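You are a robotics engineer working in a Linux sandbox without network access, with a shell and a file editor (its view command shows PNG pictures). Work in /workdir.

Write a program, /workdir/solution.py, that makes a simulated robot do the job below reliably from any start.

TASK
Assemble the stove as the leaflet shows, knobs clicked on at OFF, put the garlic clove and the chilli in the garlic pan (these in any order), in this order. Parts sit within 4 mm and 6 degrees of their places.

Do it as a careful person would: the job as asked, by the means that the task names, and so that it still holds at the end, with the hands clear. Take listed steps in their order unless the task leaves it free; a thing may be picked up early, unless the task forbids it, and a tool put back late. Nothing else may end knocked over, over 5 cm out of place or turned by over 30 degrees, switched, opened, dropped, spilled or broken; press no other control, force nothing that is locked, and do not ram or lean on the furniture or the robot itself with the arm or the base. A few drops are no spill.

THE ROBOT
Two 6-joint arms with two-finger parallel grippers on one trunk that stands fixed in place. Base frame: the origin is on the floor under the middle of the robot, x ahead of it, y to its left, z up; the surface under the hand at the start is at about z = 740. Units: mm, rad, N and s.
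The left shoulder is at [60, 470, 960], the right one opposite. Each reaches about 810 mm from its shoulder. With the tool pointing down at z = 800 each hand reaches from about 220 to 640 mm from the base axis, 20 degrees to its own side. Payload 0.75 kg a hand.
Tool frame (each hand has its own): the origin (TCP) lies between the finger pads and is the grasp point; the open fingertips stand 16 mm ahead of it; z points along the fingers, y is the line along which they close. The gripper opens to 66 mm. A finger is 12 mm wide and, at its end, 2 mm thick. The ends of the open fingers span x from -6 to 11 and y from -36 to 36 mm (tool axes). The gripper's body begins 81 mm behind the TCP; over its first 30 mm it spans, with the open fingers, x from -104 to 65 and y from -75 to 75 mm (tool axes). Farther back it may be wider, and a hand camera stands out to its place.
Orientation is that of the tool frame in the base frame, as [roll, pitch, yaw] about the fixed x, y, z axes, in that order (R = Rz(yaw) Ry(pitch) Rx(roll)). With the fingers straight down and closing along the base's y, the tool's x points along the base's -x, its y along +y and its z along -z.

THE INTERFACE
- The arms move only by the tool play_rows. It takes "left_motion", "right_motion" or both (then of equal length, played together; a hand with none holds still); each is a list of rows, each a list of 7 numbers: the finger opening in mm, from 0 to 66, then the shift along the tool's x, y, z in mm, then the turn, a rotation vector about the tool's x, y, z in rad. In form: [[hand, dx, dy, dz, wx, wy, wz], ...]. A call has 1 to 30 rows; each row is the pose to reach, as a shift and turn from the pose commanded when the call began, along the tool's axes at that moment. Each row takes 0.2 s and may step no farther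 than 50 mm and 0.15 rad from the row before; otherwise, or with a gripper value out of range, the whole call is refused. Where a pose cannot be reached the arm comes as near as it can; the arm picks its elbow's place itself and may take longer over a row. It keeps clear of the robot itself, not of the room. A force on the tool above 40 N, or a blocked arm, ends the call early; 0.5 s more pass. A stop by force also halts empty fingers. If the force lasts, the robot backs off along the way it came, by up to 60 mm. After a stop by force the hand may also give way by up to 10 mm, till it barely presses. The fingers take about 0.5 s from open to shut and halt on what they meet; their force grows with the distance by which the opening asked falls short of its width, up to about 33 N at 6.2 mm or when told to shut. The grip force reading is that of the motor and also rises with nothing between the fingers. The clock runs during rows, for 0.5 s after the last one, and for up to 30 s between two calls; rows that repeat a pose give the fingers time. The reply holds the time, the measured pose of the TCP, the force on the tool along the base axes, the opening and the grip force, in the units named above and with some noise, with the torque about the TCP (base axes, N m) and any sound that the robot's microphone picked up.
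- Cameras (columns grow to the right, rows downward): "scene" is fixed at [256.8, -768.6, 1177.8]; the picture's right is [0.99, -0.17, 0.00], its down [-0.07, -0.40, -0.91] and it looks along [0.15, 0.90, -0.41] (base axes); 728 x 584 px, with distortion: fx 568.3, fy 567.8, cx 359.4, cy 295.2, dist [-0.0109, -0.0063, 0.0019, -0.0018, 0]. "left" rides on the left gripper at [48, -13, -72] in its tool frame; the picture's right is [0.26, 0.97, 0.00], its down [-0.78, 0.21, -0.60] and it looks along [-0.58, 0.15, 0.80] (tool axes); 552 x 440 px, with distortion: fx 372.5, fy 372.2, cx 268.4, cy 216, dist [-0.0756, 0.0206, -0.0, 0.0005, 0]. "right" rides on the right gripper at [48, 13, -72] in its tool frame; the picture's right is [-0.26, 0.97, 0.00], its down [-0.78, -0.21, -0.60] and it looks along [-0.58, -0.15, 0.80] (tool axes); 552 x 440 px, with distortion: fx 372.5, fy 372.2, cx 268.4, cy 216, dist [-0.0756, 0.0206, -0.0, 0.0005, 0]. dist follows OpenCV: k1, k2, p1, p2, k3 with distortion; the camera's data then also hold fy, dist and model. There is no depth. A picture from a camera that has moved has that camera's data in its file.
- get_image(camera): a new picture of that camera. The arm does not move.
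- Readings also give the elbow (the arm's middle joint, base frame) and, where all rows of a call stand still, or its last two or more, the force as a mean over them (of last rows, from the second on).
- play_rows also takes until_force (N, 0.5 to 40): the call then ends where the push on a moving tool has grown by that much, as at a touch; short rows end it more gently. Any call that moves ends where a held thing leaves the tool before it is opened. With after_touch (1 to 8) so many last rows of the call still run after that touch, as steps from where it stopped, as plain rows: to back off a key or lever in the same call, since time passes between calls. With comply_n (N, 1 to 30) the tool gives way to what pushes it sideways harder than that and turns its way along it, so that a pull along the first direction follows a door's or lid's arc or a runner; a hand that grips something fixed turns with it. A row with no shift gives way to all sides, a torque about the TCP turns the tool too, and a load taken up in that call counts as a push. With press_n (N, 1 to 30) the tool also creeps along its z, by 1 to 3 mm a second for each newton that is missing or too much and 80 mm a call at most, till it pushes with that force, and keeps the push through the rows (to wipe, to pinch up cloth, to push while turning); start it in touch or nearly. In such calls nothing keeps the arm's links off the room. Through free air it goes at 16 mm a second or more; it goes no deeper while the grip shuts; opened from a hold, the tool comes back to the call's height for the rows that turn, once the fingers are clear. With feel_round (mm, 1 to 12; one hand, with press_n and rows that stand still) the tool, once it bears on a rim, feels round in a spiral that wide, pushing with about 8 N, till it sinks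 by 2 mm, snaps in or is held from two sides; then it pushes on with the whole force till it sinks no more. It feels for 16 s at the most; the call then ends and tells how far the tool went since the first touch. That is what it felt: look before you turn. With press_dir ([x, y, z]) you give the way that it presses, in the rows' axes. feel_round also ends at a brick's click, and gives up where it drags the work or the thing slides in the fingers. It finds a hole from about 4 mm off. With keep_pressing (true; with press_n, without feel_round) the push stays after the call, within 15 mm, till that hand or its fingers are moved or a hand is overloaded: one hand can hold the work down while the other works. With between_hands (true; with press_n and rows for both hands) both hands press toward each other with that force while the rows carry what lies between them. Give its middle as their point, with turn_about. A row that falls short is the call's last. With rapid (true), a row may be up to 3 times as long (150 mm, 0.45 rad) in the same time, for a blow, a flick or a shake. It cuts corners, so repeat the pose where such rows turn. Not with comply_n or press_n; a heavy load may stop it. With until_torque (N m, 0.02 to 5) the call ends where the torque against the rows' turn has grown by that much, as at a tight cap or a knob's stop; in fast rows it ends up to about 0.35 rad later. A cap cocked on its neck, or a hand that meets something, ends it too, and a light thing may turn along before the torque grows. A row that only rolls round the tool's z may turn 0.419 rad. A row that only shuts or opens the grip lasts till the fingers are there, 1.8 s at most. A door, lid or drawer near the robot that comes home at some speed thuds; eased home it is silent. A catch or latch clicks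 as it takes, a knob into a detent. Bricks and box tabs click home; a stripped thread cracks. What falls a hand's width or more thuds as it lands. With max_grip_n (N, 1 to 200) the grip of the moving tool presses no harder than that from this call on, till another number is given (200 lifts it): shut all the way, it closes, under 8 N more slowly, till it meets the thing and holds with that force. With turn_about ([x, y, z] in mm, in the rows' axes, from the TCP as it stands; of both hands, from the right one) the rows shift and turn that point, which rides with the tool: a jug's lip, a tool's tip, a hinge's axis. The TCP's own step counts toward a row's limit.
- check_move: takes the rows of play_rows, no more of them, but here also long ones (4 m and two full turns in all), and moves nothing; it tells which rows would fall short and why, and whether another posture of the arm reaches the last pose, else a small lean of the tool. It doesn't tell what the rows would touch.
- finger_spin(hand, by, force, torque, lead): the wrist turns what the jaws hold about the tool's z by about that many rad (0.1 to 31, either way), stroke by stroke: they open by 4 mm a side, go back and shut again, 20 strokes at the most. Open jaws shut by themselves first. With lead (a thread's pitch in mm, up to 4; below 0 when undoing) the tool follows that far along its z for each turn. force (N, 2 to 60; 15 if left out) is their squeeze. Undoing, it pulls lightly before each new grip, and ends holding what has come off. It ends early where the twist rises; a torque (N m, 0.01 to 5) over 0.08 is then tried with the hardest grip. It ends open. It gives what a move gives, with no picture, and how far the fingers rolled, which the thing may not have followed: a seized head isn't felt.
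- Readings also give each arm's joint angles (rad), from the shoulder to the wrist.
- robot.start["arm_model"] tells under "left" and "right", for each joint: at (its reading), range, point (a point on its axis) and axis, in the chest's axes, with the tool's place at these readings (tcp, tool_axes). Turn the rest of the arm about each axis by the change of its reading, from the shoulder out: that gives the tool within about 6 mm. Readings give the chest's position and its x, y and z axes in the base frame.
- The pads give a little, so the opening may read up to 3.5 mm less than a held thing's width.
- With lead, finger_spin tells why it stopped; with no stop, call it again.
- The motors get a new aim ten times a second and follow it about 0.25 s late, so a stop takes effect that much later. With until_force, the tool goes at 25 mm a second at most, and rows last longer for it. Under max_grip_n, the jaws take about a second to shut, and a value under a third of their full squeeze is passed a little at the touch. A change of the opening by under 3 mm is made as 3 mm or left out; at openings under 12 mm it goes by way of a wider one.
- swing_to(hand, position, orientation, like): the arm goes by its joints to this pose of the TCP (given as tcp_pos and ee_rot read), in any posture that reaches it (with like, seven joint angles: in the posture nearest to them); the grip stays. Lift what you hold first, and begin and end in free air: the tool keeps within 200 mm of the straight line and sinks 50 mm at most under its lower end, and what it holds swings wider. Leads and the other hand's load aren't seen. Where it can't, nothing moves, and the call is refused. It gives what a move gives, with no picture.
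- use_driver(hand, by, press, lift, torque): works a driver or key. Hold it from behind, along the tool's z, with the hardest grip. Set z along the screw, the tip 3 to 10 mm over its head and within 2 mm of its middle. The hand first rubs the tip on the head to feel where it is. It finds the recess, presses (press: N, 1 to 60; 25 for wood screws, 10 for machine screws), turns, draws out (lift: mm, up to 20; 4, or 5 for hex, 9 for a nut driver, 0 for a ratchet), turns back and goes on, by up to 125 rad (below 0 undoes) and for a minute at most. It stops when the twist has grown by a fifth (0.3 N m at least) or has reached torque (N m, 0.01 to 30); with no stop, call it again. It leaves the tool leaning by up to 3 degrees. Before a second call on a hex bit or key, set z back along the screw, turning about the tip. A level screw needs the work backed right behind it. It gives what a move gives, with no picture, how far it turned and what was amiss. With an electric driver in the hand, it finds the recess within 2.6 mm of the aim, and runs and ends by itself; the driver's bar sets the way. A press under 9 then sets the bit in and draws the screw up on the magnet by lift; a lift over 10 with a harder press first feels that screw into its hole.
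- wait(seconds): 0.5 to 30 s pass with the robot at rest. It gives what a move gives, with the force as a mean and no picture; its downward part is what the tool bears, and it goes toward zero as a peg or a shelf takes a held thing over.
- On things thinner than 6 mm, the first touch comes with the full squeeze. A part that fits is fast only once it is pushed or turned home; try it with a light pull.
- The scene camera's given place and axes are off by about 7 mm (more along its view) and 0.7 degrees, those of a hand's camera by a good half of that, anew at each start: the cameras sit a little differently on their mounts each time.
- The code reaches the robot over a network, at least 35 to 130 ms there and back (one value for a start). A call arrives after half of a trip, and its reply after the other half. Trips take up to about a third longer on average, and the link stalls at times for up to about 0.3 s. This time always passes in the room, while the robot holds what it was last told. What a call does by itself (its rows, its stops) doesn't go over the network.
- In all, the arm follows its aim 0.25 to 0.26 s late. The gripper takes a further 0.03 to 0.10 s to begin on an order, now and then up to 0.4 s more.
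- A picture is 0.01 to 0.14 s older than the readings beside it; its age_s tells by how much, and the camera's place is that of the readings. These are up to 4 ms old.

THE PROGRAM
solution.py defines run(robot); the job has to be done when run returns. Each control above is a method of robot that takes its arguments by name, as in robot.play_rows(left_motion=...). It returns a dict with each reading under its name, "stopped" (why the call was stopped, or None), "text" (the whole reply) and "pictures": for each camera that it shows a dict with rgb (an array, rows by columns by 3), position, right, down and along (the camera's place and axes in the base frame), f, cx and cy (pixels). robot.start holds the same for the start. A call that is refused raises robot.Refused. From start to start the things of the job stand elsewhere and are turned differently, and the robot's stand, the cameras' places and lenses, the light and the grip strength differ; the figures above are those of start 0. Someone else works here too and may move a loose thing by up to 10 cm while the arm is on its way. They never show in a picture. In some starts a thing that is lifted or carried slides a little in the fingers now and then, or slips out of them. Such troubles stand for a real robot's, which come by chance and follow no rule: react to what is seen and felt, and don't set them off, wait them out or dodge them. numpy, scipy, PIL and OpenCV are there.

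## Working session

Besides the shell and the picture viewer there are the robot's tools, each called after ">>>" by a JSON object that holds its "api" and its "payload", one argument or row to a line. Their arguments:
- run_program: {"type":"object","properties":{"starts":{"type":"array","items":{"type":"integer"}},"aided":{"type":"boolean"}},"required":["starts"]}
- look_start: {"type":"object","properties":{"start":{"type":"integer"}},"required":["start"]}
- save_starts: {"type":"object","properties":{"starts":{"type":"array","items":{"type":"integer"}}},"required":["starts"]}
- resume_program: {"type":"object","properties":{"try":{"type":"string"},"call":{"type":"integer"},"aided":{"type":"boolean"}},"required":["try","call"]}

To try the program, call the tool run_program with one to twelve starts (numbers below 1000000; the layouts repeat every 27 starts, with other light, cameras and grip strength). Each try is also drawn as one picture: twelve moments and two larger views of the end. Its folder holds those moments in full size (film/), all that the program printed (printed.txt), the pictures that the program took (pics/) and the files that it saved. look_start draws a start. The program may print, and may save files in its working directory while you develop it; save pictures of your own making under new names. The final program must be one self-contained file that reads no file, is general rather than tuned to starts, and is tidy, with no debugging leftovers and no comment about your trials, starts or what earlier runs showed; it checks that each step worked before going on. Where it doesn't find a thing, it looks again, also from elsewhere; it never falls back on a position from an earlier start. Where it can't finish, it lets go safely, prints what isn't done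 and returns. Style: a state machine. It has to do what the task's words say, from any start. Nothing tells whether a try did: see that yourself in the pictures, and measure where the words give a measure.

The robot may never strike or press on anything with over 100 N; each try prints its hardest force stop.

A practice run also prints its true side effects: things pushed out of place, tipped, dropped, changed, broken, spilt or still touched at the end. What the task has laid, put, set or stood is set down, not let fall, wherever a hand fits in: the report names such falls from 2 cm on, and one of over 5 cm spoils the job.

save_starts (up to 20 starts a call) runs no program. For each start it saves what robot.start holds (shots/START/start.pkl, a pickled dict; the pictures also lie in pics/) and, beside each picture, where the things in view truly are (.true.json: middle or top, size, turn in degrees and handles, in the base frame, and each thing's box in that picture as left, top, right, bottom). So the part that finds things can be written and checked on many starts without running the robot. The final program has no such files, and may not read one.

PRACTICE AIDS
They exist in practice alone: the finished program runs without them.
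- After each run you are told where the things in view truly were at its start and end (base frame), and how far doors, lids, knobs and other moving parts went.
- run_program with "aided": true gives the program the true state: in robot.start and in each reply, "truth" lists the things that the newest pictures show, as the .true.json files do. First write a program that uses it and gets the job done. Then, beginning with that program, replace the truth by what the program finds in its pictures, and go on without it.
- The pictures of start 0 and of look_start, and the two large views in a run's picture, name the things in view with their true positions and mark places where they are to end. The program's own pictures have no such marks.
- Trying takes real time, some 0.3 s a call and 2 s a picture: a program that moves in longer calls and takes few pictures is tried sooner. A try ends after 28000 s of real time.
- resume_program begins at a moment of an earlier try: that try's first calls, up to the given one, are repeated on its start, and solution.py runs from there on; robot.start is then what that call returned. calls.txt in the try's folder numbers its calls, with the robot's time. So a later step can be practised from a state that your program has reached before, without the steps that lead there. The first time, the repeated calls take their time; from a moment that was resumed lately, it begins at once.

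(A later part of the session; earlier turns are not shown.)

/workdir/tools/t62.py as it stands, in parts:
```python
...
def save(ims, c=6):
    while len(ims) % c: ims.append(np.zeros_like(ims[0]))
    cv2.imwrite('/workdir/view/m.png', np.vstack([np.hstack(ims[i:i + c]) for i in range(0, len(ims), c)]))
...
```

View /tmp/l4.png

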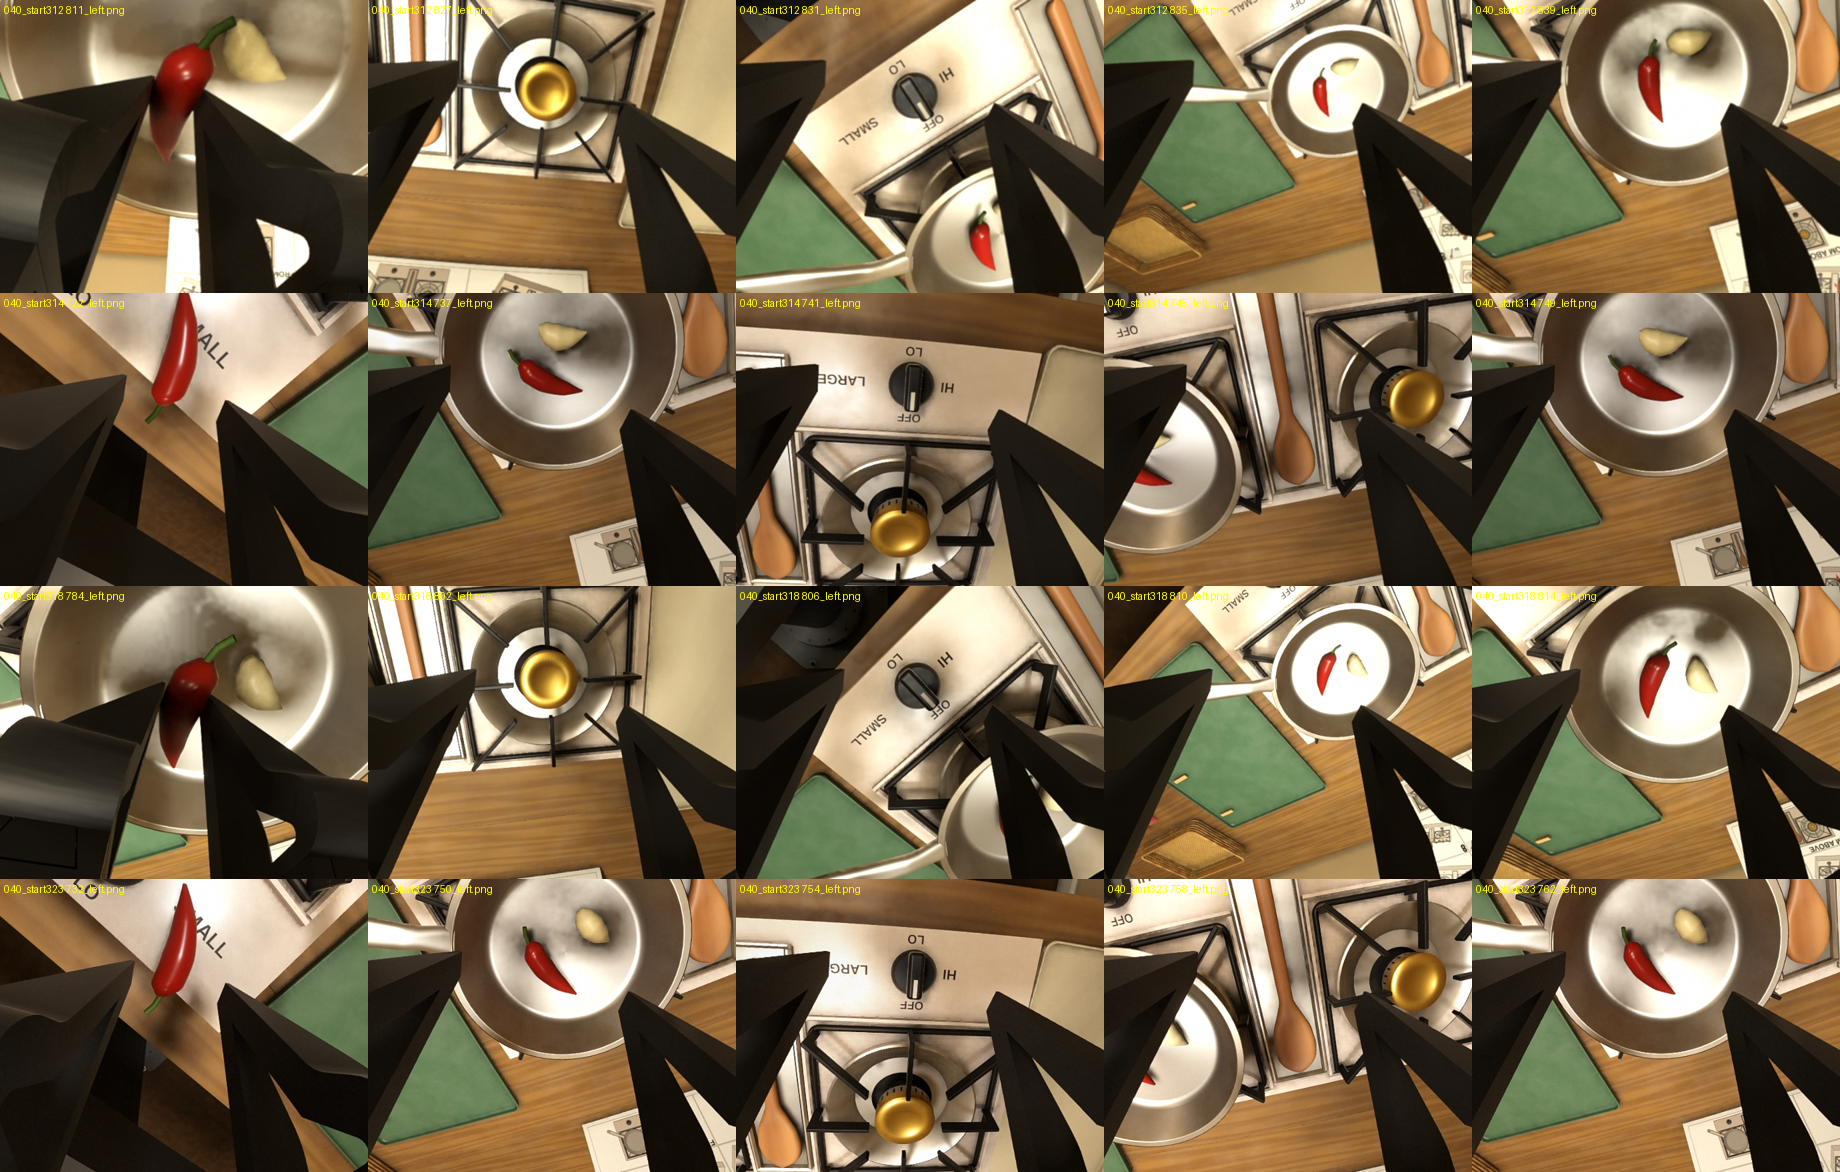

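View /workdir/runs/040_start322/film.png

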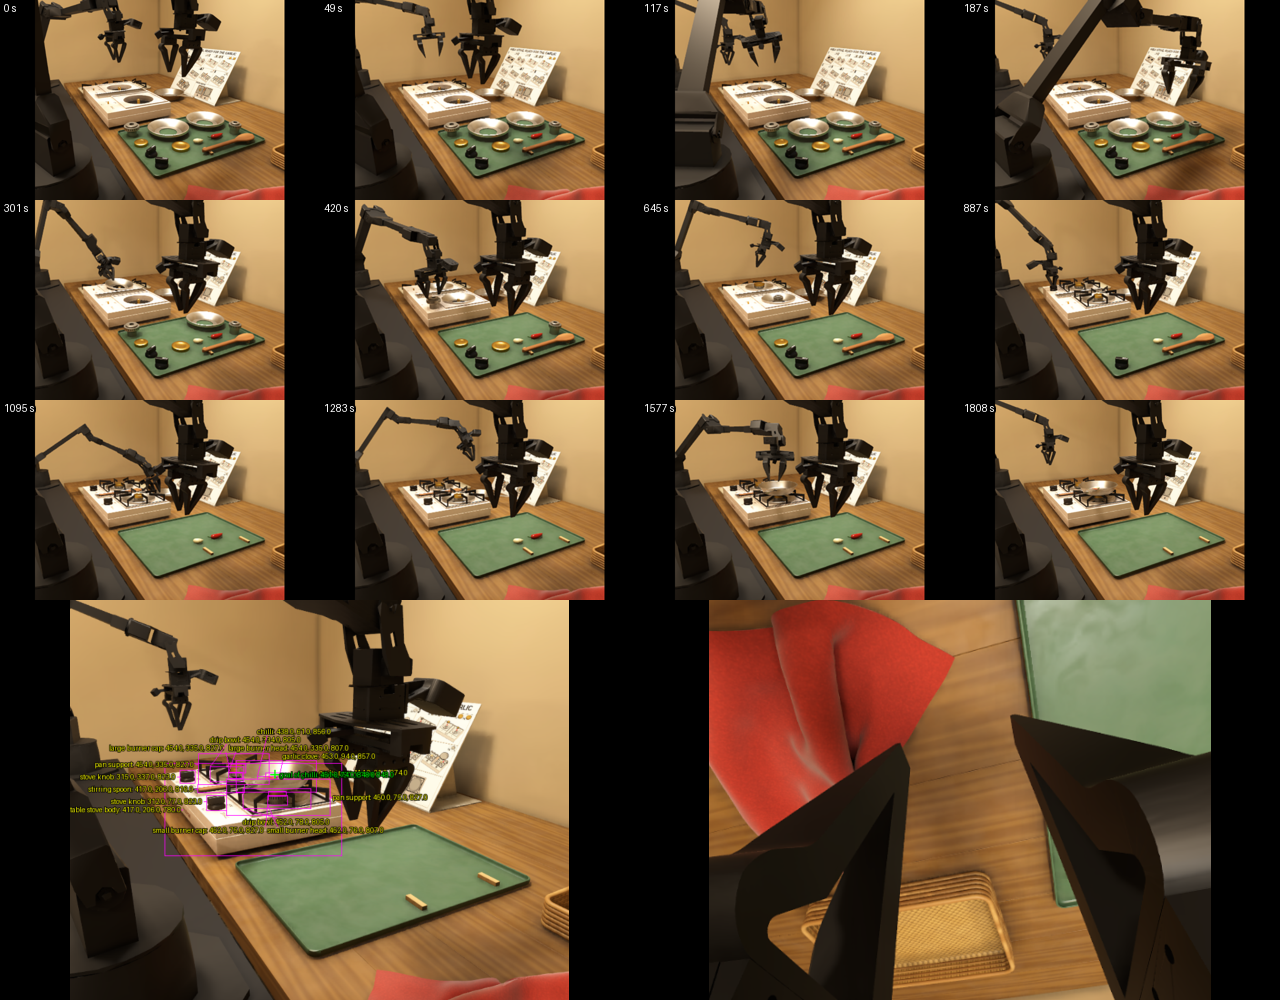

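```bash
cd /workdir && cat > /tmp/sheet.py <<'E'
import sys,glob
from PIL import Image, ImageDraw
out,d,a,b=sys.argv[1],sys.argv[2],int(sys.argv[3]),int(sys.argv[4])
fs=sorted(glob.glob(d+'/pics/*.png'),key=lambda f:int(f.split('/')[-1].split('_')[0]))[a:b]
W,H,C=int(sys.argv[5]) if len(sys.argv)>5 else 200,0,0
H=W*440//552; C=2000//W
im=Image.new('RGB',(W*C,H*((len(fs)+C-1)//C)))
for i,f in enumerate(fs):
    p=Image.open(f).convert('RGB').resize((W,H))
    ImageDraw.Draw(p).text((3,3),f.split('/')[-1][:-4],fill=(0,255,255))
    im.paste(p,(i%C*W,i//C*H))
im.save(out); print(len(fs))
E
ls runs/040_start322/pics/*.png | wc -l; python3 /tmp/sheet.py /tmp/s1.png runs/040_start322 95 175 200
```

```text
189
80
```

View /tmp/s1.png

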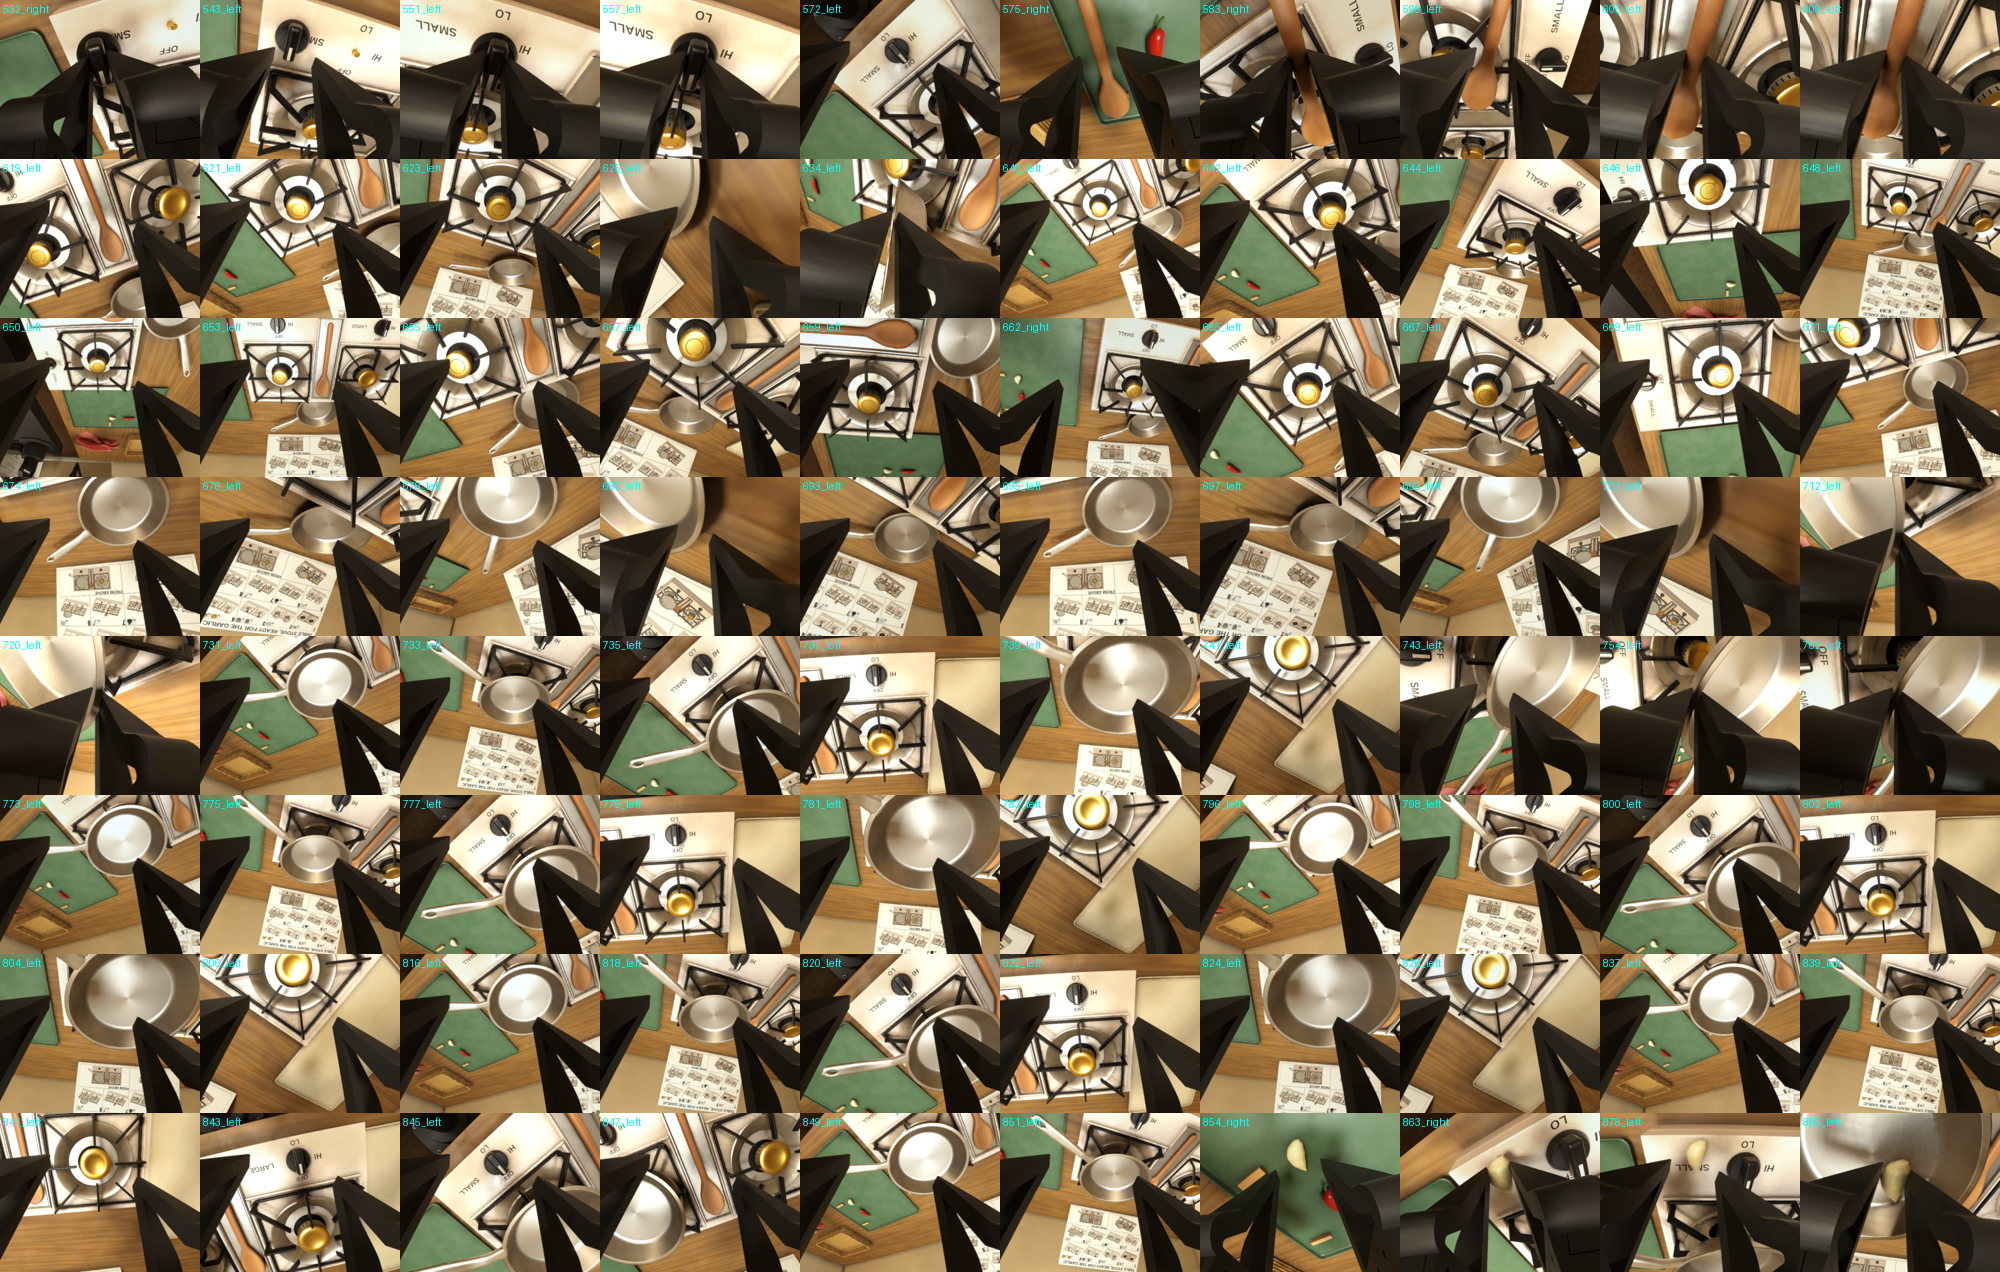

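```bash
cd /workdir && grep -n -i -E "open\(|pickle|truth|imwrite|\.save|trial|start [0-9]|earlier run|TODO|debug|trace" solution.py; grep -n "print(" solution.py; python3 -m pyflakes solution.py 2>/dev/null; sed -n 1,40p solution.py
```

```text
341:    def trace(self, edges, reach):
445:        traces = [view.trace(each.at(now), reach) for view, each in zip(views, shown)]
446:        pixels, normals, seen, strengths = map(np.array, zip(*traces))
1535:                print(f"Fault in {state.name}: {fault!r}")
1538:        print("Not done: " + "; ".join(undone) if undone else "All done.")
"""Assembles the two-burner table stove as its leaflet shows and puts garlic and chilli in the pan.

Units are mm and rad. Poses are 4 x 4 matrices; once the stove is found they are given in its frame, whose origin
lies on the floor under its middle, with x toward its back and y toward the large burner.
"""
import copy
import enum
import itertools

import cv2
import numpy as np
from scipy.optimize import least_squares
from scipy.spatial.transform import Rotation


# ---------------------------------------------------------------- geometry

def shift(x=0.0, y=0.0, z=0.0):
    pose = np.eye(4)
    pose[:3, 3] = x, y, z
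    return pose


def turn(x=0.0, y=0.0, z=0.0):
    pose = np.eye(4)
    pose[:3, :3] = cv2.Rodrigues(np.array([x, y, z], float))[0]
    return pose


def from_vector(vector):
    """Pose from three shifts and a rotation vector."""
    pose = turn(*vector[3:])
    pose[:3, 3] = vector[:3]
    return pose


def to_vector(pose):
    return np.r_[pose[:3, 3], Rotation.from_matrix(pose[:3, :3]).as_rotvec()]
```

>>> {"api": "run_program", "payload": {
  "starts": [324,325,326,1001,2002,3003,4004,5005,6006,7007,8008,9009]
}}

```text
start 324: the program ran to its end; ended at 1305 s after 683 calls; force stops 0; side effects: none; picture: runs/041_start324/film.png
truly, at the start (base frame, mm): table stove body middle [429.0, 287.0, 780.0], turned -89.0 degrees; drip bowl middle [627.0, -80.0, 757.0], turned -91.0 degrees; large burner head middle [330.0, -31.0, 766.0], turned -91.0 degrees; large burner cap middle [430.0, -194.0, 749.0], turned -91.0 degrees; pan support middle [605.0, 669.0, 761.0], turned -93.0 degrees; drip bowl middle [455.0, -78.0, 757.0], turned -91.0 degrees; small burner head middle [665.0, -200.0, 766.0], turned -91.0 degrees; small burner cap middle [329.0, -111.0, 749.0], turned -91.0 degrees; pan support middle [397.0, 679.0, 761.0], turned -93.0 degrees; stirring spoon middle [575.0, -262.0, 757.0], turned -91.0 degrees; garlic pan middle [717.0, 193.0, 770.0], turned -91.0 degrees; stove knob middle [328.0, -186.0, 756.0], turned -66.0 degrees; stove knob middle [327.0, -251.0, 756.0], turned -131.0 degrees; garlic clove middle [501.0, -198.0, 753.0], turned -21.0 degrees; pan top [717.0, 257.0, 744.0], turned -91.0 degrees; chilli middle [586.0, -198.0, 752.0], turned 4.0 degrees
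truly, at the end (base frame, mm): table stove body middle [429.0, 287.0, 780.0], turned -89.0 degrees; drip bowl middle [468.0, 159.0, 805.0], turned -75.0 degrees; large burner head middle [462.0, 417.0, 807.0], turned -31.0 degrees; large burner cap middle [462.0, 416.0, 827.0], turned 179.0 degrees; pan support middle [468.0, 156.0, 827.0], turned -179.0 degrees; drip bowl middle [463.0, 415.0, 805.0], turned -47.0 degrees; small burner head middle [466.0, 157.0, 807.0], turned -29.0 degrees; small burner cap middle [466.0, 156.0, 827.0], turned -59.0 degrees; pan support middle [462.0, 417.0, 827.0], turned -89.0 degrees; stirring spoon middle [430.0, 287.0, 816.0], turned -89.0 degrees; garlic pan middle [429.0, 105.0, 874.0], turned -127.0 degrees; stove knob middle [323.0, 415.0, 823.0], turned -89.0 degrees; stove knob middle [327.0, 155.0, 823.0], turned -89.0 degrees; garlic clove middle [463.0, 185.0, 856.0], turned 12.0 degrees; pan top [468.0, 156.0, 848.0], turned -127.0 degrees; chilli middle [456.0, 142.0, 856.0], turned -41.0 degrees
All done.

start 325: the program ran to its end; ended at 1588 s after 874 calls; force stops 0; side effects: none; picture: runs/041_start325/film.png
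truly, at the start (base frame, mm): table stove body middle [411.0, 182.0, 780.0], turned -94.0 degrees; drip bowl middle [630.0, -175.0, 757.0], turned -90.0 degrees; large burner head middle [333.0, -130.0, 766.0], turned -90.0 degrees; large burner cap middle [435.0, -292.0, 749.0], turned -90.0 degrees; pan support middle [610.0, 584.0, 761.0], turned -90.0 degrees; drip bowl middle [458.0, -175.0, 757.0], turned -90.0 degrees; small burner head middle [670.0, -295.0, 766.0], turned -90.0 degrees; small burner cap middle [333.0, -210.0, 749.0], turned -90.0 degrees; pan support middle [402.0, 583.0, 761.0], turned -90.0 degrees; stirring spoon middle [581.0, -358.0, 757.0], turned -90.0 degrees; garlic pan middle [706.0, 193.0, 770.0], turned -90.0 degrees; stove knob middle [333.0, -285.0, 756.0], turned -65.0 degrees; stove knob middle [333.0, -350.0, 756.0], turned -130.0 degrees; garlic clove middle [506.0, -295.0, 753.0], turned -20.0 degrees; pan top [705.0, 257.0, 744.0], turned -90.0 degrees; chilli middle [591.0, -294.0, 752.0], turned 5.0 degrees
truly, at the end (base frame, mm): table stove body middle [411.0, 182.0, 780.0], turned -94.0 degrees; drip bowl middle [439.0, 53.0, 805.0], turned -1.0 degrees; large burner head middle [454.0, 310.0, 807.0], turned -14.0 degrees; large burner cap middle [454.0, 310.0, 827.0], turned -11.0 degrees; pan support middle [438.0, 50.0, 827.0], turned 176.0 degrees; drip bowl middle [454.0, 307.0, 805.0], turned -76.0 degrees; small burner head middle [438.0, 50.0, 807.0], turned -45.0 degrees; small burner cap middle [439.0, 51.0, 827.0], turned 137.0 degrees; pan support middle [453.0, 309.0, 827.0], turned -94.0 degrees; stirring spoon middle [411.0, 181.0, 816.0], turned -94.0 degrees; garlic pan middle [397.0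, 0.0, 874.0], turned -128.0 degrees; stove knob middle [299.0, 59.0, 823.0], turned -94.0 degrees; stove knob middle [315.0, 319.0, 823.0], turned -94.0 degrees; garlic clove middle [438.0, 72.0, 857.0], turned -1.0 degrees; pan top [437.0, 51.0, 848.0], turned -128.0 degrees; chilli middle [450.0, 34.0, 856.0], turned 48.0 degrees
All done.

start 326: the program ran to its end; ended at 1527 s after 804 calls; force stops 0; side effects: none; picture: runs/041_start326/film.png
truly, at the start (base frame, mm): table stove body middle [367.0, 240.0, 780.0], turned -90.0 degrees; drip bowl middle [580.0, -125.0, 757.0], turned -90.0 degrees; large burner head middle [283.0, -80.0, 766.0], turned -90.0 degrees; large burner cap middle [385.0, -242.0, 749.0], turned -90.0 degrees; pan support middle [564.0, 619.0, 761.0], turned -94.0 degrees; drip bowl middle [408.0, -125.0, 757.0], turned -90.0 degrees; small burner head middle [620.0, -245.0, 766.0], turned -90.0 degrees; small burner cap middle [283.0, -160.0, 749.0], turned -90.0 degrees; pan support middle [357.0, 632.0, 761.0], turned -94.0 degrees; stirring spoon middle [531.0, -308.0, 757.0], turned -90.0 degrees; garlic pan middle [662.0, 205.0, 770.0], turned -91.0 degrees; stove knob middle [283.0, -235.0, 756.0], turned -65.0 degrees; stove knob middle [283.0, -300.0, 756.0], turned -130.0 degrees; garlic clove middle [456.0, -245.0, 753.0], turned -20.0 degrees; pan top [663.0, 269.0, 744.0], turned -91.0 degrees; chilli middle [541.0, -244.0, 752.0], turned 5.0 degrees
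truly, at the end (base frame, mm): table stove body middle [367.0, 240.0, 780.0], turned -90.0 degrees; drip bowl middle [399.0, 112.0, 805.0], turned -44.0 degrees; large burner cap middle [403.0, 369.0, 827.0], turned -4.0 degrees; pan support middle [402.0, 110.0, 827.0], turned 180.0 degrees; drip bowl middle [403.0, 367.0, 805.0], turned -30.0 degrees; small burner head middle [402.0, 109.0, 807.0], turned -30.0 degrees; small burner cap middle [402.0, 109.0, 827.0], turned -51.0 degrees; pan support middle [403.0, 369.0, 827.0], turned -90.0 degrees; stirring spoon middle [366.0, 240.0, 816.0], turned -90.0 degrees; garlic pan middle [364.0, 56.0, 874.0], turned -125.0 degrees; stove knob middle [264.0, 370.0, 823.0], turned -90.0 degrees; stove knob middle [262.0, 110.0, 823.0], turned -90.0 degrees; garlic clove middle [397.0, 128.0, 857.0], turned 19.0 degrees; pan top [401.0, 108.0, 848.0], turned -125.0 degrees; chilli middle [393.0, 92.0, 856.0], turned -29.0 degrees; dishcloth middle [364.0, -553.0, 753.0], its own corners [[505.0, -520.0, 741.0], [444.0, -665.0, 741.0], [248.0, -548.0, 741.0], [300.0, -392.0, 741.0]], 41% lying open
All done.

start 1001: the program ran to its end; ended at 1478 s after 768 calls; force stops 0; side effects: none; picture: runs/041_start1001/film.png
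truly, at the start (base frame, mm): table stove body middle [367.0, 240.0, 780.0], turned -90.0 degrees; drip bowl middle [580.0, -125.0, 757.0], turned -90.0 degrees; large burner cap middle [385.0, -242.0, 749.0], turned -90.0 degrees; pan support middle [564.0, 619.0, 761.0], turned -94.0 degrees; drip bowl middle [408.0, -125.0, 757.0], turned -90.0 degrees; small burner head middle [620.0, -245.0, 766.0], turned -90.0 degrees; small burner cap middle [283.0, -160.0, 749.0], turned -90.0 degrees; pan support middle [357.0, 632.0, 761.0], turned -94.0 degrees; stirring spoon middle [531.0, -308.0, 757.0], turned -90.0 degrees; garlic pan middle [662.0, 205.0, 770.0], turned -91.0 degrees; stove knob middle [283.0, -235.0, 756.0], turned -65.0 degrees; stove knob middle [283.0, -300.0, 756.0], turned -130.0 degrees; garlic clove middle [456.0, -245.0, 753.0], turned -20.0 degrees; pan top [663.0, 269.0, 744.0], turned -91.0 degrees; chilli middle [541.0, -244.0, 752.0], turned 5.0 degrees; burner parts tray middle [455.0, -190.0, 746.0], turned -90.0 degrees
truly, at the end (base frame, mm): table stove body middle [367.0, 240.0, 780.0], turned -90.0 degrees; drip bowl middle [402.0, 112.0, 805.0], turned -60.0 degrees; pan support middle [401.0, 110.0, 827.0], turned 179.0 degrees; drip bowl middle [404.0, 367.0, 805.0], turned -3.0 degrees; small burner head middle [401.0, 109.0, 807.0], turned -31.0 degrees; small burner cap middle [401.0, 109.0, 827.0], turned -45.0 degrees; pan support middle [402.0, 370.0, 827.0], turned -91.0 degrees; stirring spoon middle [367.0, 239.0, 816.0], turned -90.0 degrees; garlic pan middle [362.0, 59.0, 874.0], turned -127.0 degrees; stove knob middle [264.0, 370.0, 823.0], turned -90.0 degrees; stove knob middle [262.0, 110.0, 823.0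], turned -90.0 degrees; garlic clove middle [401.0, 130.0, 857.0], turned 3.0 degrees; pan top [401.0, 109.0, 848.0], turned -127.0 degrees; chilli middle [393.0, 92.0, 856.0], turned -30.0 degrees; dishcloth middle [364.0, -553.0, 753.0], its own corners [[505.0, -520.0, 741.0], [444.0, -665.0, 741.0], [248.0, -548.0, 741.0], [300.0, -392.0, 741.0]], 41% lying open; grate tray middle [460.0, 625.0, 746.0], turned -94.0 degrees
All done.

start 2002: the program ran to its end; ended at 1470 s after 797 calls; force stops 0; side effects: none; picture: runs/041_start2002/film.png
truly, at the start (base frame, mm): table stove body middle [464.0, 279.0, 780.0], turned -91.0 degrees; drip bowl middle [630.0, -75.0, 757.0], turned -90.0 degrees; large burner head middle [333.0, -30.0, 766.0], turned -90.0 degrees; large burner cap middle [435.0, -192.0, 749.0], turned -90.0 degrees; pan support middle [602.0, 665.0, 761.0], turned -94.0 degrees; drip bowl middle [458.0, -75.0, 757.0], turned -90.0 degrees; small burner head middle [670.0, -195.0, 766.0], turned -90.0 degrees; small burner cap middle [333.0, -110.0, 749.0], turned -90.0 degrees; pan support middle [394.0, 679.0, 761.0], turned -94.0 degrees; stirring spoon middle [581.0, -258.0, 757.0], turned -90.0 degrees; garlic pan middle [710.0, 226.0, 770.0], turned -90.0 degrees; stove knob middle [333.0, -185.0, 756.0], turned -65.0 degrees; stove knob middle [333.0, -250.0, 756.0], turned -130.0 degrees; garlic clove middle [506.0, -195.0, 753.0], turned -20.0 degrees; pan top [710.0, 290.0, 744.0], turned -90.0 degrees; chilli middle [591.0, -194.0, 752.0], turned 5.0 degrees
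truly, at the end (base frame, mm): table stove body middle [464.0, 279.0, 780.0], turned -91.0 degrees; drip bowl middle [499.0, 150.0, 805.0], turned -74.0 degrees; large burner head middle [501.0, 408.0, 807.0], turned -45.0 degrees; large burner cap middle [502.0, 408.0, 827.0], turned 180.0 degrees; pan support middle [498.0, 147.0, 827.0], turned 180.0 degrees; drip bowl middle [501.0, 407.0, 805.0], turned -63.0 degrees; small burner head middle [497.0, 148.0, 807.0], turned -44.0 degrees; small burner cap middle [498.0, 148.0, 827.0], turned -60.0 degrees; pan support middle [501.0, 409.0, 827.0], turned -91.0 degrees; stirring spoon middle [464.0, 279.0, 816.0], turned -90.0 degrees; garlic pan middle [460.0, 97.0, 874.0], turned -126.0 degrees; stove knob middle [361.0, 410.0, 823.0], turned -91.0 degrees; stove knob middle [358.0, 150.0, 823.0], turned -91.0 degrees; garlic clove middle [494.0, 180.0, 856.0], turned 12.0 degrees; pan top [497.0, 148.0, 848.0], turned -126.0 degrees; chilli middle [507.0, 130.0, 856.0], turned 32.0 degrees
All done.

start 3003: the program ran to its end; ended at 1282 s after 709 calls; force stops 0; side effects: none; picture: runs/041_start3003/film.png
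truly, at the start (base frame, mm): table stove body middle [385.0, 251.0, 780.0], turned -89.0 degrees; drip bowl middle [580.0, -125.0, 757.0], turned -90.0 degrees; large burner head middle [283.0, -80.0, 766.0], turned -90.0 degrees; large burner cap middle [385.0, -242.0, 749.0], turned -90.0 degrees; pan support middle [553.0, 615.0, 761.0], turned 88.0 degrees; drip bowl middle [408.0, -125.0, 757.0], turned -90.0 degrees; small burner head middle [620.0, -245.0, 766.0], turned -90.0 degrees; small burner cap middle [283.0, -160.0, 749.0], turned -90.0 degrees; pan support middle [351.0, 630.0, 761.0], turned -90.0 degrees; stirring spoon middle [531.0, -308.0, 757.0], turned -90.0 degrees; garlic pan middle [659.0, 187.0, 770.0], turned -93.0 degrees; stove knob middle [283.0, -235.0, 756.0], turned -65.0 degrees; stove knob middle [283.0, -300.0, 756.0], turned -130.0 degrees; garlic clove middle [456.0, -245.0, 753.0], turned -20.0 degrees; pan top [662.0, 251.0, 744.0], turned -93.0 degrees; chilli middle [541.0, -243.0, 752.0], turned 5.0 degrees
truly, at the end (base frame, mm): table stove body middle [385.0, 251.0, 780.0], turned -89.0 degrees; drip bowl middle [422.0, 124.0, 805.0], turned -44.0 degrees; large burner head middle [419.0, 382.0, 807.0], turned -30.0 degrees; large burner cap middle [420.0, 382.0, 827.0], turned -15.0 degrees; pan support middle [424.0, 122.0, 827.0], turned 1.0 degrees; drip bowl middle [419.0, 380.0, 805.0], turned -31.0 degrees; small burner head middle [423.0, 121.0, 807.0], turned -30.0 degrees; small burner cap middle [423.0, 122.0, 827.0], turned -44.0 degrees; pan support middle [419.0, 382.0, 827.0], turned -89.0 degrees; stirring spoon middle [387.0, 251.0, 816.0], turned -89.0 degrees; garlic pan middle [385.0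, 70.0, 874.0], turned -125.0 degrees; stove knob middle [280.0, 380.0, 823.0], turned -89.0 degrees; stove knob middle [283.0, 120.0, 823.0], turned -90.0 degrees; garlic clove middle [431.0, 150.0, 856.0], turned -1.0 degrees; pan top [422.0, 122.0, 848.0], turned -125.0 degrees; chilli middle [414.0, 104.0, 856.0], turned -28.0 degrees
All done.

start 4004: the program ran to its end; ended at 1306 s after 711 calls; force stops 0; side effects: none; picture: runs/041_start4004/film.png
truly, at the start (base frame, mm): table stove body middle [415.0, 281.0, 780.0], turned -88.0 degrees; drip bowl middle [631.0, -79.0, 757.0], turned -91.0 degrees; large burner head middle [335.0, -28.0, 766.0], turned -91.0 degrees; large burner cap middle [434.0, -192.0, 749.0], turned -91.0 degrees; pan support middle [608.0, 659.0, 761.0], turned -91.0 degrees; drip bowl middle [459.0, -75.0, 757.0], turned -91.0 degrees; small burner head middle [669.0, -199.0, 766.0], turned -91.0 degrees; small burner cap middle [333.0, -108.0, 749.0], turned -91.0 degrees; pan support middle [400.0, 662.0, 761.0], turned -91.0 degrees; stirring spoon middle [578.0, -261.0, 757.0], turned -91.0 degrees; garlic pan middle [706.0, 204.0, 770.0], turned -89.0 degrees; stove knob middle [332.0, -183.0, 756.0], turned -66.0 degrees; stove knob middle [331.0, -248.0, 756.0], turned -131.0 degrees; garlic clove middle [504.0, -196.0, 753.0], turned -21.0 degrees; pan top [705.0, 268.0, 744.0], turned -89.0 degrees; chilli middle [589.0, -196.0, 752.0], turned 4.0 degrees
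truly, at the end (base frame, mm): table stove body middle [415.0, 281.0, 780.0], turned -88.0 degrees; drip bowl middle [455.0, 154.0, 805.0], turned -76.0 degrees; large burner head middle [447.0, 411.0, 807.0], turned -46.0 degrees; large burner cap middle [447.0, 411.0, 827.0], turned -166.0 degrees; pan support middle [455.0, 152.0, 827.0], turned -178.0 degrees; drip bowl middle [448.0, 409.0, 805.0], turned -47.0 degrees; small burner head middle [454.0, 152.0, 807.0], turned -29.0 degrees; small burner cap middle [455.0, 151.0, 827.0], turned -60.0 degrees; pan support middle [447.0, 411.0, 827.0], turned -88.0 degrees; stirring spoon middle [415.0, 280.0, 816.0], turned -88.0 degrees; garlic pan middle [418.0, 98.0, 874.0], turned -125.0 degrees; stove knob middle [308.0, 407.0, 823.0], turned -88.0 degrees; stove knob middle [315.0, 147.0, 823.0], turned -88.0 degrees; garlic clove middle [450.0, 172.0, 857.0], turned 22.0 degrees; pan top [454.0, 151.0, 848.0], turned -125.0 degrees; chilli middle [443.0, 137.0, 856.0], turned -38.0 degrees
All done.

start 5005: the program ran to its end; ended at 1442 s after 718 calls; force stops 0; side effects: none; picture: runs/041_start5005/film.png
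truly, at the start (base frame, mm): table stove body middle [408.0, 325.0, 780.0], turned -91.0 degrees; drip bowl middle [580.0, -25.0, 757.0], turned -90.0 degrees; large burner head middle [283.0, 20.0, 766.0], turned -90.0 degrees; large burner cap middle [385.0, -142.0, 749.0], turned -90.0 degrees; pan support middle [552.0, 701.0, 761.0], turned -91.0 degrees; drip bowl middle [408.0, -25.0, 757.0], turned -90.0 degrees; small burner head middle [620.0, -145.0, 766.0], turned -90.0 degrees; small burner cap middle [283.0, -60.0, 749.0], turned -90.0 degrees; pan support middle [344.0, 705.0, 761.0], turned -91.0 degrees; stirring spoon middle [531.0, -208.0, 757.0], turned -90.0 degrees; garlic pan middle [665.0, 241.0, 770.0], turned -89.0 degrees; stove knob middle [283.0, -135.0, 756.0], turned -65.0 degrees; stove knob middle [283.0, -200.0, 756.0], turned -130.0 degrees; garlic clove middle [456.0, -145.0, 753.0], turned -20.0 degrees; pan top [664.0, 305.0, 744.0], turned -89.0 degrees; chilli middle [541.0, -144.0, 752.0], turned 5.0 degrees
truly, at the end (base frame, mm): table stove body middle [408.0, 325.0, 780.0], turned -91.0 degrees; large burner head middle [444.0, 455.0, 807.0], turned -30.0 degrees; large burner cap middle [444.0, 455.0, 827.0], turned -15.0 degrees; pan support middle [441.0, 194.0, 827.0], turned 179.0 degrees; drip bowl middle [445.0, 454.0, 805.0], turned -31.0 degrees; pan support middle [443.0, 455.0, 827.0], turned -91.0 degrees; stirring spoon middle [406.0, 326.0, 816.0], turned -90.0 degrees; garlic pan middle [404.0, 141.0, 874.0], turned -123.0 degrees; stove knob middle [302.0, 196.0, 823.0], turned -91.0 degrees; stove knob middle [305.0, 456.0, 823.0], turned -90.0 degrees; garlic clove middle [436.0, 213.0, 857.0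], turned -163.0 degrees; pan top [439.0, 194.0, 848.0], turned -123.0 degrees; chilli middle [459.0, 186.0, 856.0], turned 65.0 degrees; dishcloth middle [364.0, -453.0, 753.0], its own corners [[505.0, -420.0, 741.0], [444.0, -565.0, 741.0], [248.0, -448.0, 741.0], [300.0, -292.0, 741.0]], 41% lying open; grate tray middle [448.0, 703.0, 746.0], turned -91.0 degrees; basket middle [670.0, -455.0, 760.0], turned -90.0 degrees
All done.

start 6006: the program ran to its end; ended at 1512 s after 816 calls; force stops 0; side effects: none; picture: runs/041_start6006/film.png
truly, at the start (base frame, mm): table stove body middle [359.0, 227.0, 780.0], turned -91.0 degrees; drip bowl middle [580.0, -125.0, 757.0], turned -90.0 degrees; large burner head middle [283.0, -80.0, 766.0], turned -90.0 degrees; large burner cap middle [385.0, -242.0, 749.0], turned -90.0 degrees; pan support middle [563.0, 610.0, 761.0], turned -93.0 degrees; drip bowl middle [408.0, -125.0, 757.0], turned -90.0 degrees; small burner head middle [620.0, -245.0, 766.0], turned -90.0 degrees; small burner cap middle [283.0, -160.0, 749.0], turned -90.0 degrees; pan support middle [355.0, 619.0, 761.0], turned -93.0 degrees; stirring spoon middle [531.0, -308.0, 757.0], turned -90.0 degrees; garlic pan middle [659.0, 186.0, 770.0], turned -89.0 degrees; stove knob middle [283.0, -235.0, 756.0], turned -65.0 degrees; stove knob middle [283.0, -300.0, 756.0], turned -130.0 degrees; garlic clove middle [456.0, -245.0, 753.0], turned -20.0 degrees; pan top [657.0, 250.0, 744.0], turned -89.0 degrees; chilli middle [541.0, -244.0, 752.0], turned 5.0 degrees
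truly, at the end (base frame, mm): table stove body middle [359.0, 227.0, 780.0], turned -91.0 degrees; drip bowl middle [396.0, 354.0, 805.0], turned -31.0 degrees; large burner cap middle [395.0, 356.0, 827.0], turned -16.0 degrees; pan support middle [397.0, 356.0, 827.0], turned -91.0 degrees; drip bowl middle [394.0, 99.0, 805.0], turned -120.0 degrees; small burner head middle [393.0, 96.0, 807.0], turned -30.0 degrees; small burner cap middle [393.0, 95.0, 827.0], turned -45.0 degrees; pan support middle [392.0, 96.0, 827.0], turned 179.0 degrees; stirring spoon middle [361.0, 227.0, 816.0], turned -90.0 degrees; garlic pan middle [356.0, 46.0, 874.0], turned -127.0 degrees; stove knob middle [257.0, 358.0, 823.0], turned -91.0 degrees; stove knob middle [254.0, 98.0, 823.0], turned -90.0 degrees; garlic clove middle [394.0, 117.0, 857.0], turned 3.0 degrees; pan top [395.0, 97.0, 848.0], turned -127.0 degrees; chilli middle [382.0, 79.0, 856.0], turned -26.0 degrees; dishcloth middle [364.0, -553.0, 753.0], its own corners [[505.0, -520.0, 741.0], [444.0, -665.0, 741.0], [248.0, -548.0, 741.0], [300.0, -392.0, 741.0]], 41% lying open
All done.

start 7007: the program ran to its end; ended at 1478 s after 766 calls; force stops 0; side effects: none; picture: runs/041_start7007/film.png
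truly, at the start (base frame, mm): table stove body middle [409.0, 279.0, 780.0], turned -91.0 degrees; drip bowl middle [634.0, -98.0, 757.0], turned -93.0 degrees; large burner head middle [340.0, -37.0, 766.0], turned -93.0 degrees; large burner cap middle [433.0, -205.0, 749.0], turned -93.0 degrees; pan support middle [606.0, 653.0, 761.0], turned -90.0 degrees; drip bowl middle [463.0, -89.0, 757.0], turned -93.0 degrees; small burner head middle [668.0, -220.0, 766.0], turned -93.0 degrees; small burner cap middle [336.0, -117.0, 749.0], turned -93.0 degrees; pan support middle [398.0, 652.0, 761.0], turned -90.0 degrees; stirring spoon middle [575.0, -278.0, 757.0], turned -93.0 degrees; garlic pan middle [710.0, 230.0, 770.0], turned -94.0 degrees; stove knob middle [332.0, -192.0, 756.0], turned -68.0 degrees; stove knob middle [329.0, -257.0, 756.0], turned -133.0 degrees; garlic clove middle [504.0, -211.0, 753.0], turned -23.0 degrees; pan top [715.0, 294.0, 744.0], turned -94.0 degrees; chilli middle [589.0, -214.0, 752.0], turned 2.0 degrees
truly, at the end (base frame, mm): table stove body middle [409.0, 279.0, 780.0], turned -91.0 degrees; drip bowl middle [444.0, 150.0, 805.0], turned -63.0 degrees; large burner head middle [445.0, 408.0, 807.0], turned -48.0 degrees; large burner cap middle [446.0, 408.0, 827.0], turned 102.0 degrees; pan support middle [443.0, 148.0, 827.0], turned 179.0 degrees; drip bowl middle [447.0, 406.0, 805.0], turned -49.0 degrees; small burner head middle [442.0, 148.0, 807.0], turned -31.0 degrees; small burner cap middle [443.0, 147.0, 827.0], turned -78.0 degrees; pan support middle [446.0, 408.0, 827.0], turned -91.0 degrees; stirring spoon middle [409.0, 279.0, 816.0], turned -90.0 degrees; garlic pan middle [403.0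, 96.0, 874.0], turned -126.0 degrees; stove knob middle [306.0, 410.0, 823.0], turned -91.0 degrees; stove knob middle [303.0, 150.0, 823.0], turned -90.0 degrees; garlic clove middle [425.0, 171.0, 856.0], turned 42.0 degrees; pan top [440.0, 148.0, 848.0], turned -126.0 degrees; chilli middle [438.0, 133.0, 855.0], turned -16.0 degrees
All done.

start 8008: the program ran to its end; ended at 1400 s after 775 calls; force stops 0; side effects: none; picture: runs/041_start8008/film.png
truly, at the start (base frame, mm): table stove body middle [409.0, 231.0, 780.0], turned -89.0 degrees; drip bowl middle [580.0, -125.0, 757.0], turned -90.0 degrees; large burner head middle [283.0, -80.0, 766.0], turned -90.0 degrees; large burner cap middle [385.0, -242.0, 749.0], turned -90.0 degrees; pan support middle [548.0, 637.0, 761.0], turned -86.0 degrees; drip bowl middle [408.0, -125.0, 757.0], turned -90.0 degrees; small burner head middle [620.0, -245.0, 766.0], turned -90.0 degrees; small burner cap middle [283.0, -160.0, 749.0], turned -90.0 degrees; pan support middle [340.0, 622.0, 761.0], turned -86.0 degrees; stirring spoon middle [531.0, -308.0, 757.0], turned -90.0 degrees; garlic pan middle [663.0, 149.0, 770.0], turned -88.0 degrees; stove knob middle [283.0, -235.0, 756.0], turned -65.0 degrees; stove knob middle [283.0, -300.0, 756.0], turned -130.0 degrees; garlic clove middle [456.0, -245.0, 753.0], turned -20.0 degrees; pan top [660.0, 213.0, 744.0], turned -88.0 degrees; chilli middle [541.0, -244.0, 752.0], turned 5.0 degrees
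truly, at the end (base frame, mm): table stove body middle [409.0, 231.0, 780.0], turned -89.0 degrees; drip bowl middle [446.0, 104.0, 805.0], turned -58.0 degrees; large burner cap middle [443.0, 361.0, 827.0], turned -17.0 degrees; pan support middle [442.0, 361.0, 827.0], turned -89.0 degrees; drip bowl middle [442.0, 359.0, 805.0], turned -31.0 degrees; small burner head middle [446.0, 101.0, 807.0], turned -30.0 degrees; small burner cap middle [446.0, 101.0, 827.0], turned -74.0 degrees; pan support middle [446.0, 101.0, 827.0], turned -179.0 degrees; stirring spoon middle [410.0, 230.0, 816.0], turned -89.0 degrees; garlic pan middle [410.0, 49.0, 874.0], turned -124.0 degrees; stove knob middle [303.0, 360.0, 823.0], turned -89.0 degrees; stove knob middle [307.0, 100.0, 823.0], turned -89.0 degrees; garlic clove middle [442.0, 120.0, 857.0], turned 20.0 degrees; pan top [446.0, 102.0, 848.0], turned -124.0 degrees; chilli middle [440.0, 83.0, 856.0], turned -28.0 degrees; dishcloth middle [364.0, -553.0, 753.0], its own corners [[505.0, -520.0, 741.0], [444.0, -665.0, 741.0], [248.0, -548.0, 741.0], [300.0, -392.0, 741.0]], 41% lying open
All done.

start 9009: the program ran to its end; ended at 1314 s after 700 calls; force stops 0; side effects: none; picture: runs/041_start9009/film.png
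truly, at the start (base frame, mm): table stove body middle [373.0, 140.0, 780.0], turned -84.0 degrees; drip bowl middle [580.0, -225.0, 757.0], turned -90.0 degrees; large burner head middle [283.0, -180.0, 766.0], turned -90.0 degrees; large burner cap middle [385.0, -342.0, 749.0], turned -90.0 degrees; pan support middle [561.0, 532.0, 761.0], turned -93.0 degrees; drip bowl middle [408.0, -225.0, 757.0], turned -90.0 degrees; small burner head middle [620.0, -345.0, 766.0], turned -90.0 degrees; small burner cap middle [283.0, -260.0, 749.0], turned -90.0 degrees; pan support middle [353.0, 543.0, 761.0], turned -93.0 degrees; stirring spoon middle [531.0, -408.0, 757.0], turned -90.0 degrees; garlic pan middle [663.0, 57.0, 770.0], turned -92.0 degrees; stove knob middle [283.0, -335.0, 756.0], turned -65.0 degrees; stove knob middle [283.0, -400.0, 756.0], turned -130.0 degrees; garlic clove middle [456.0, -345.0, 753.0], turned -20.0 degrees; pan top [665.0, 121.0, 744.0], turned -92.0 degrees; chilli middle [541.0, -344.0, 752.0], turned 5.0 degrees
truly, at the end (base frame, mm): table stove body middle [373.0, 140.0, 780.0], turned -84.0 degrees; drip bowl middle [421.0, 17.0, 805.0], turned 15.0 degrees; large burner head middle [394.0, 273.0, 807.0], turned -46.0 degrees; large burner cap middle [394.0, 274.0, 827.0], turned -15.0 degrees; pan support middle [394.0, 273.0, 827.0], turned -84.0 degrees; drip bowl middle [394.0, 271.0, 805.0], turned -61.0 degrees; small burner head middle [421.0, 14.0, 807.0], turned -45.0 degrees; pan support middle [422.0, 14.0, 827.0], turned -173.0 degrees; stirring spoon middle [372.0, 141.0, 816.0], turned -84.0 degrees; garlic pan middle [391.0, -43.0, 874.0], turned -119.0 degrees; stove knob middle [256.0, 258.0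, 823.0], turned -83.0 degrees; stove knob middle [283.0, 0.0, 823.0], turned -83.0 degrees; garlic clove middle [424.0, 4.0, 856.0], turned 12.0 degrees; pan top [422.0, 14.0, 848.0], turned -119.0 degrees; chilli middle [417.0, 29.0, 855.0], turned -156.0 degrees; grate tray middle [457.0, 538.0, 746.0], turned -93.0 degrees
All done.
```

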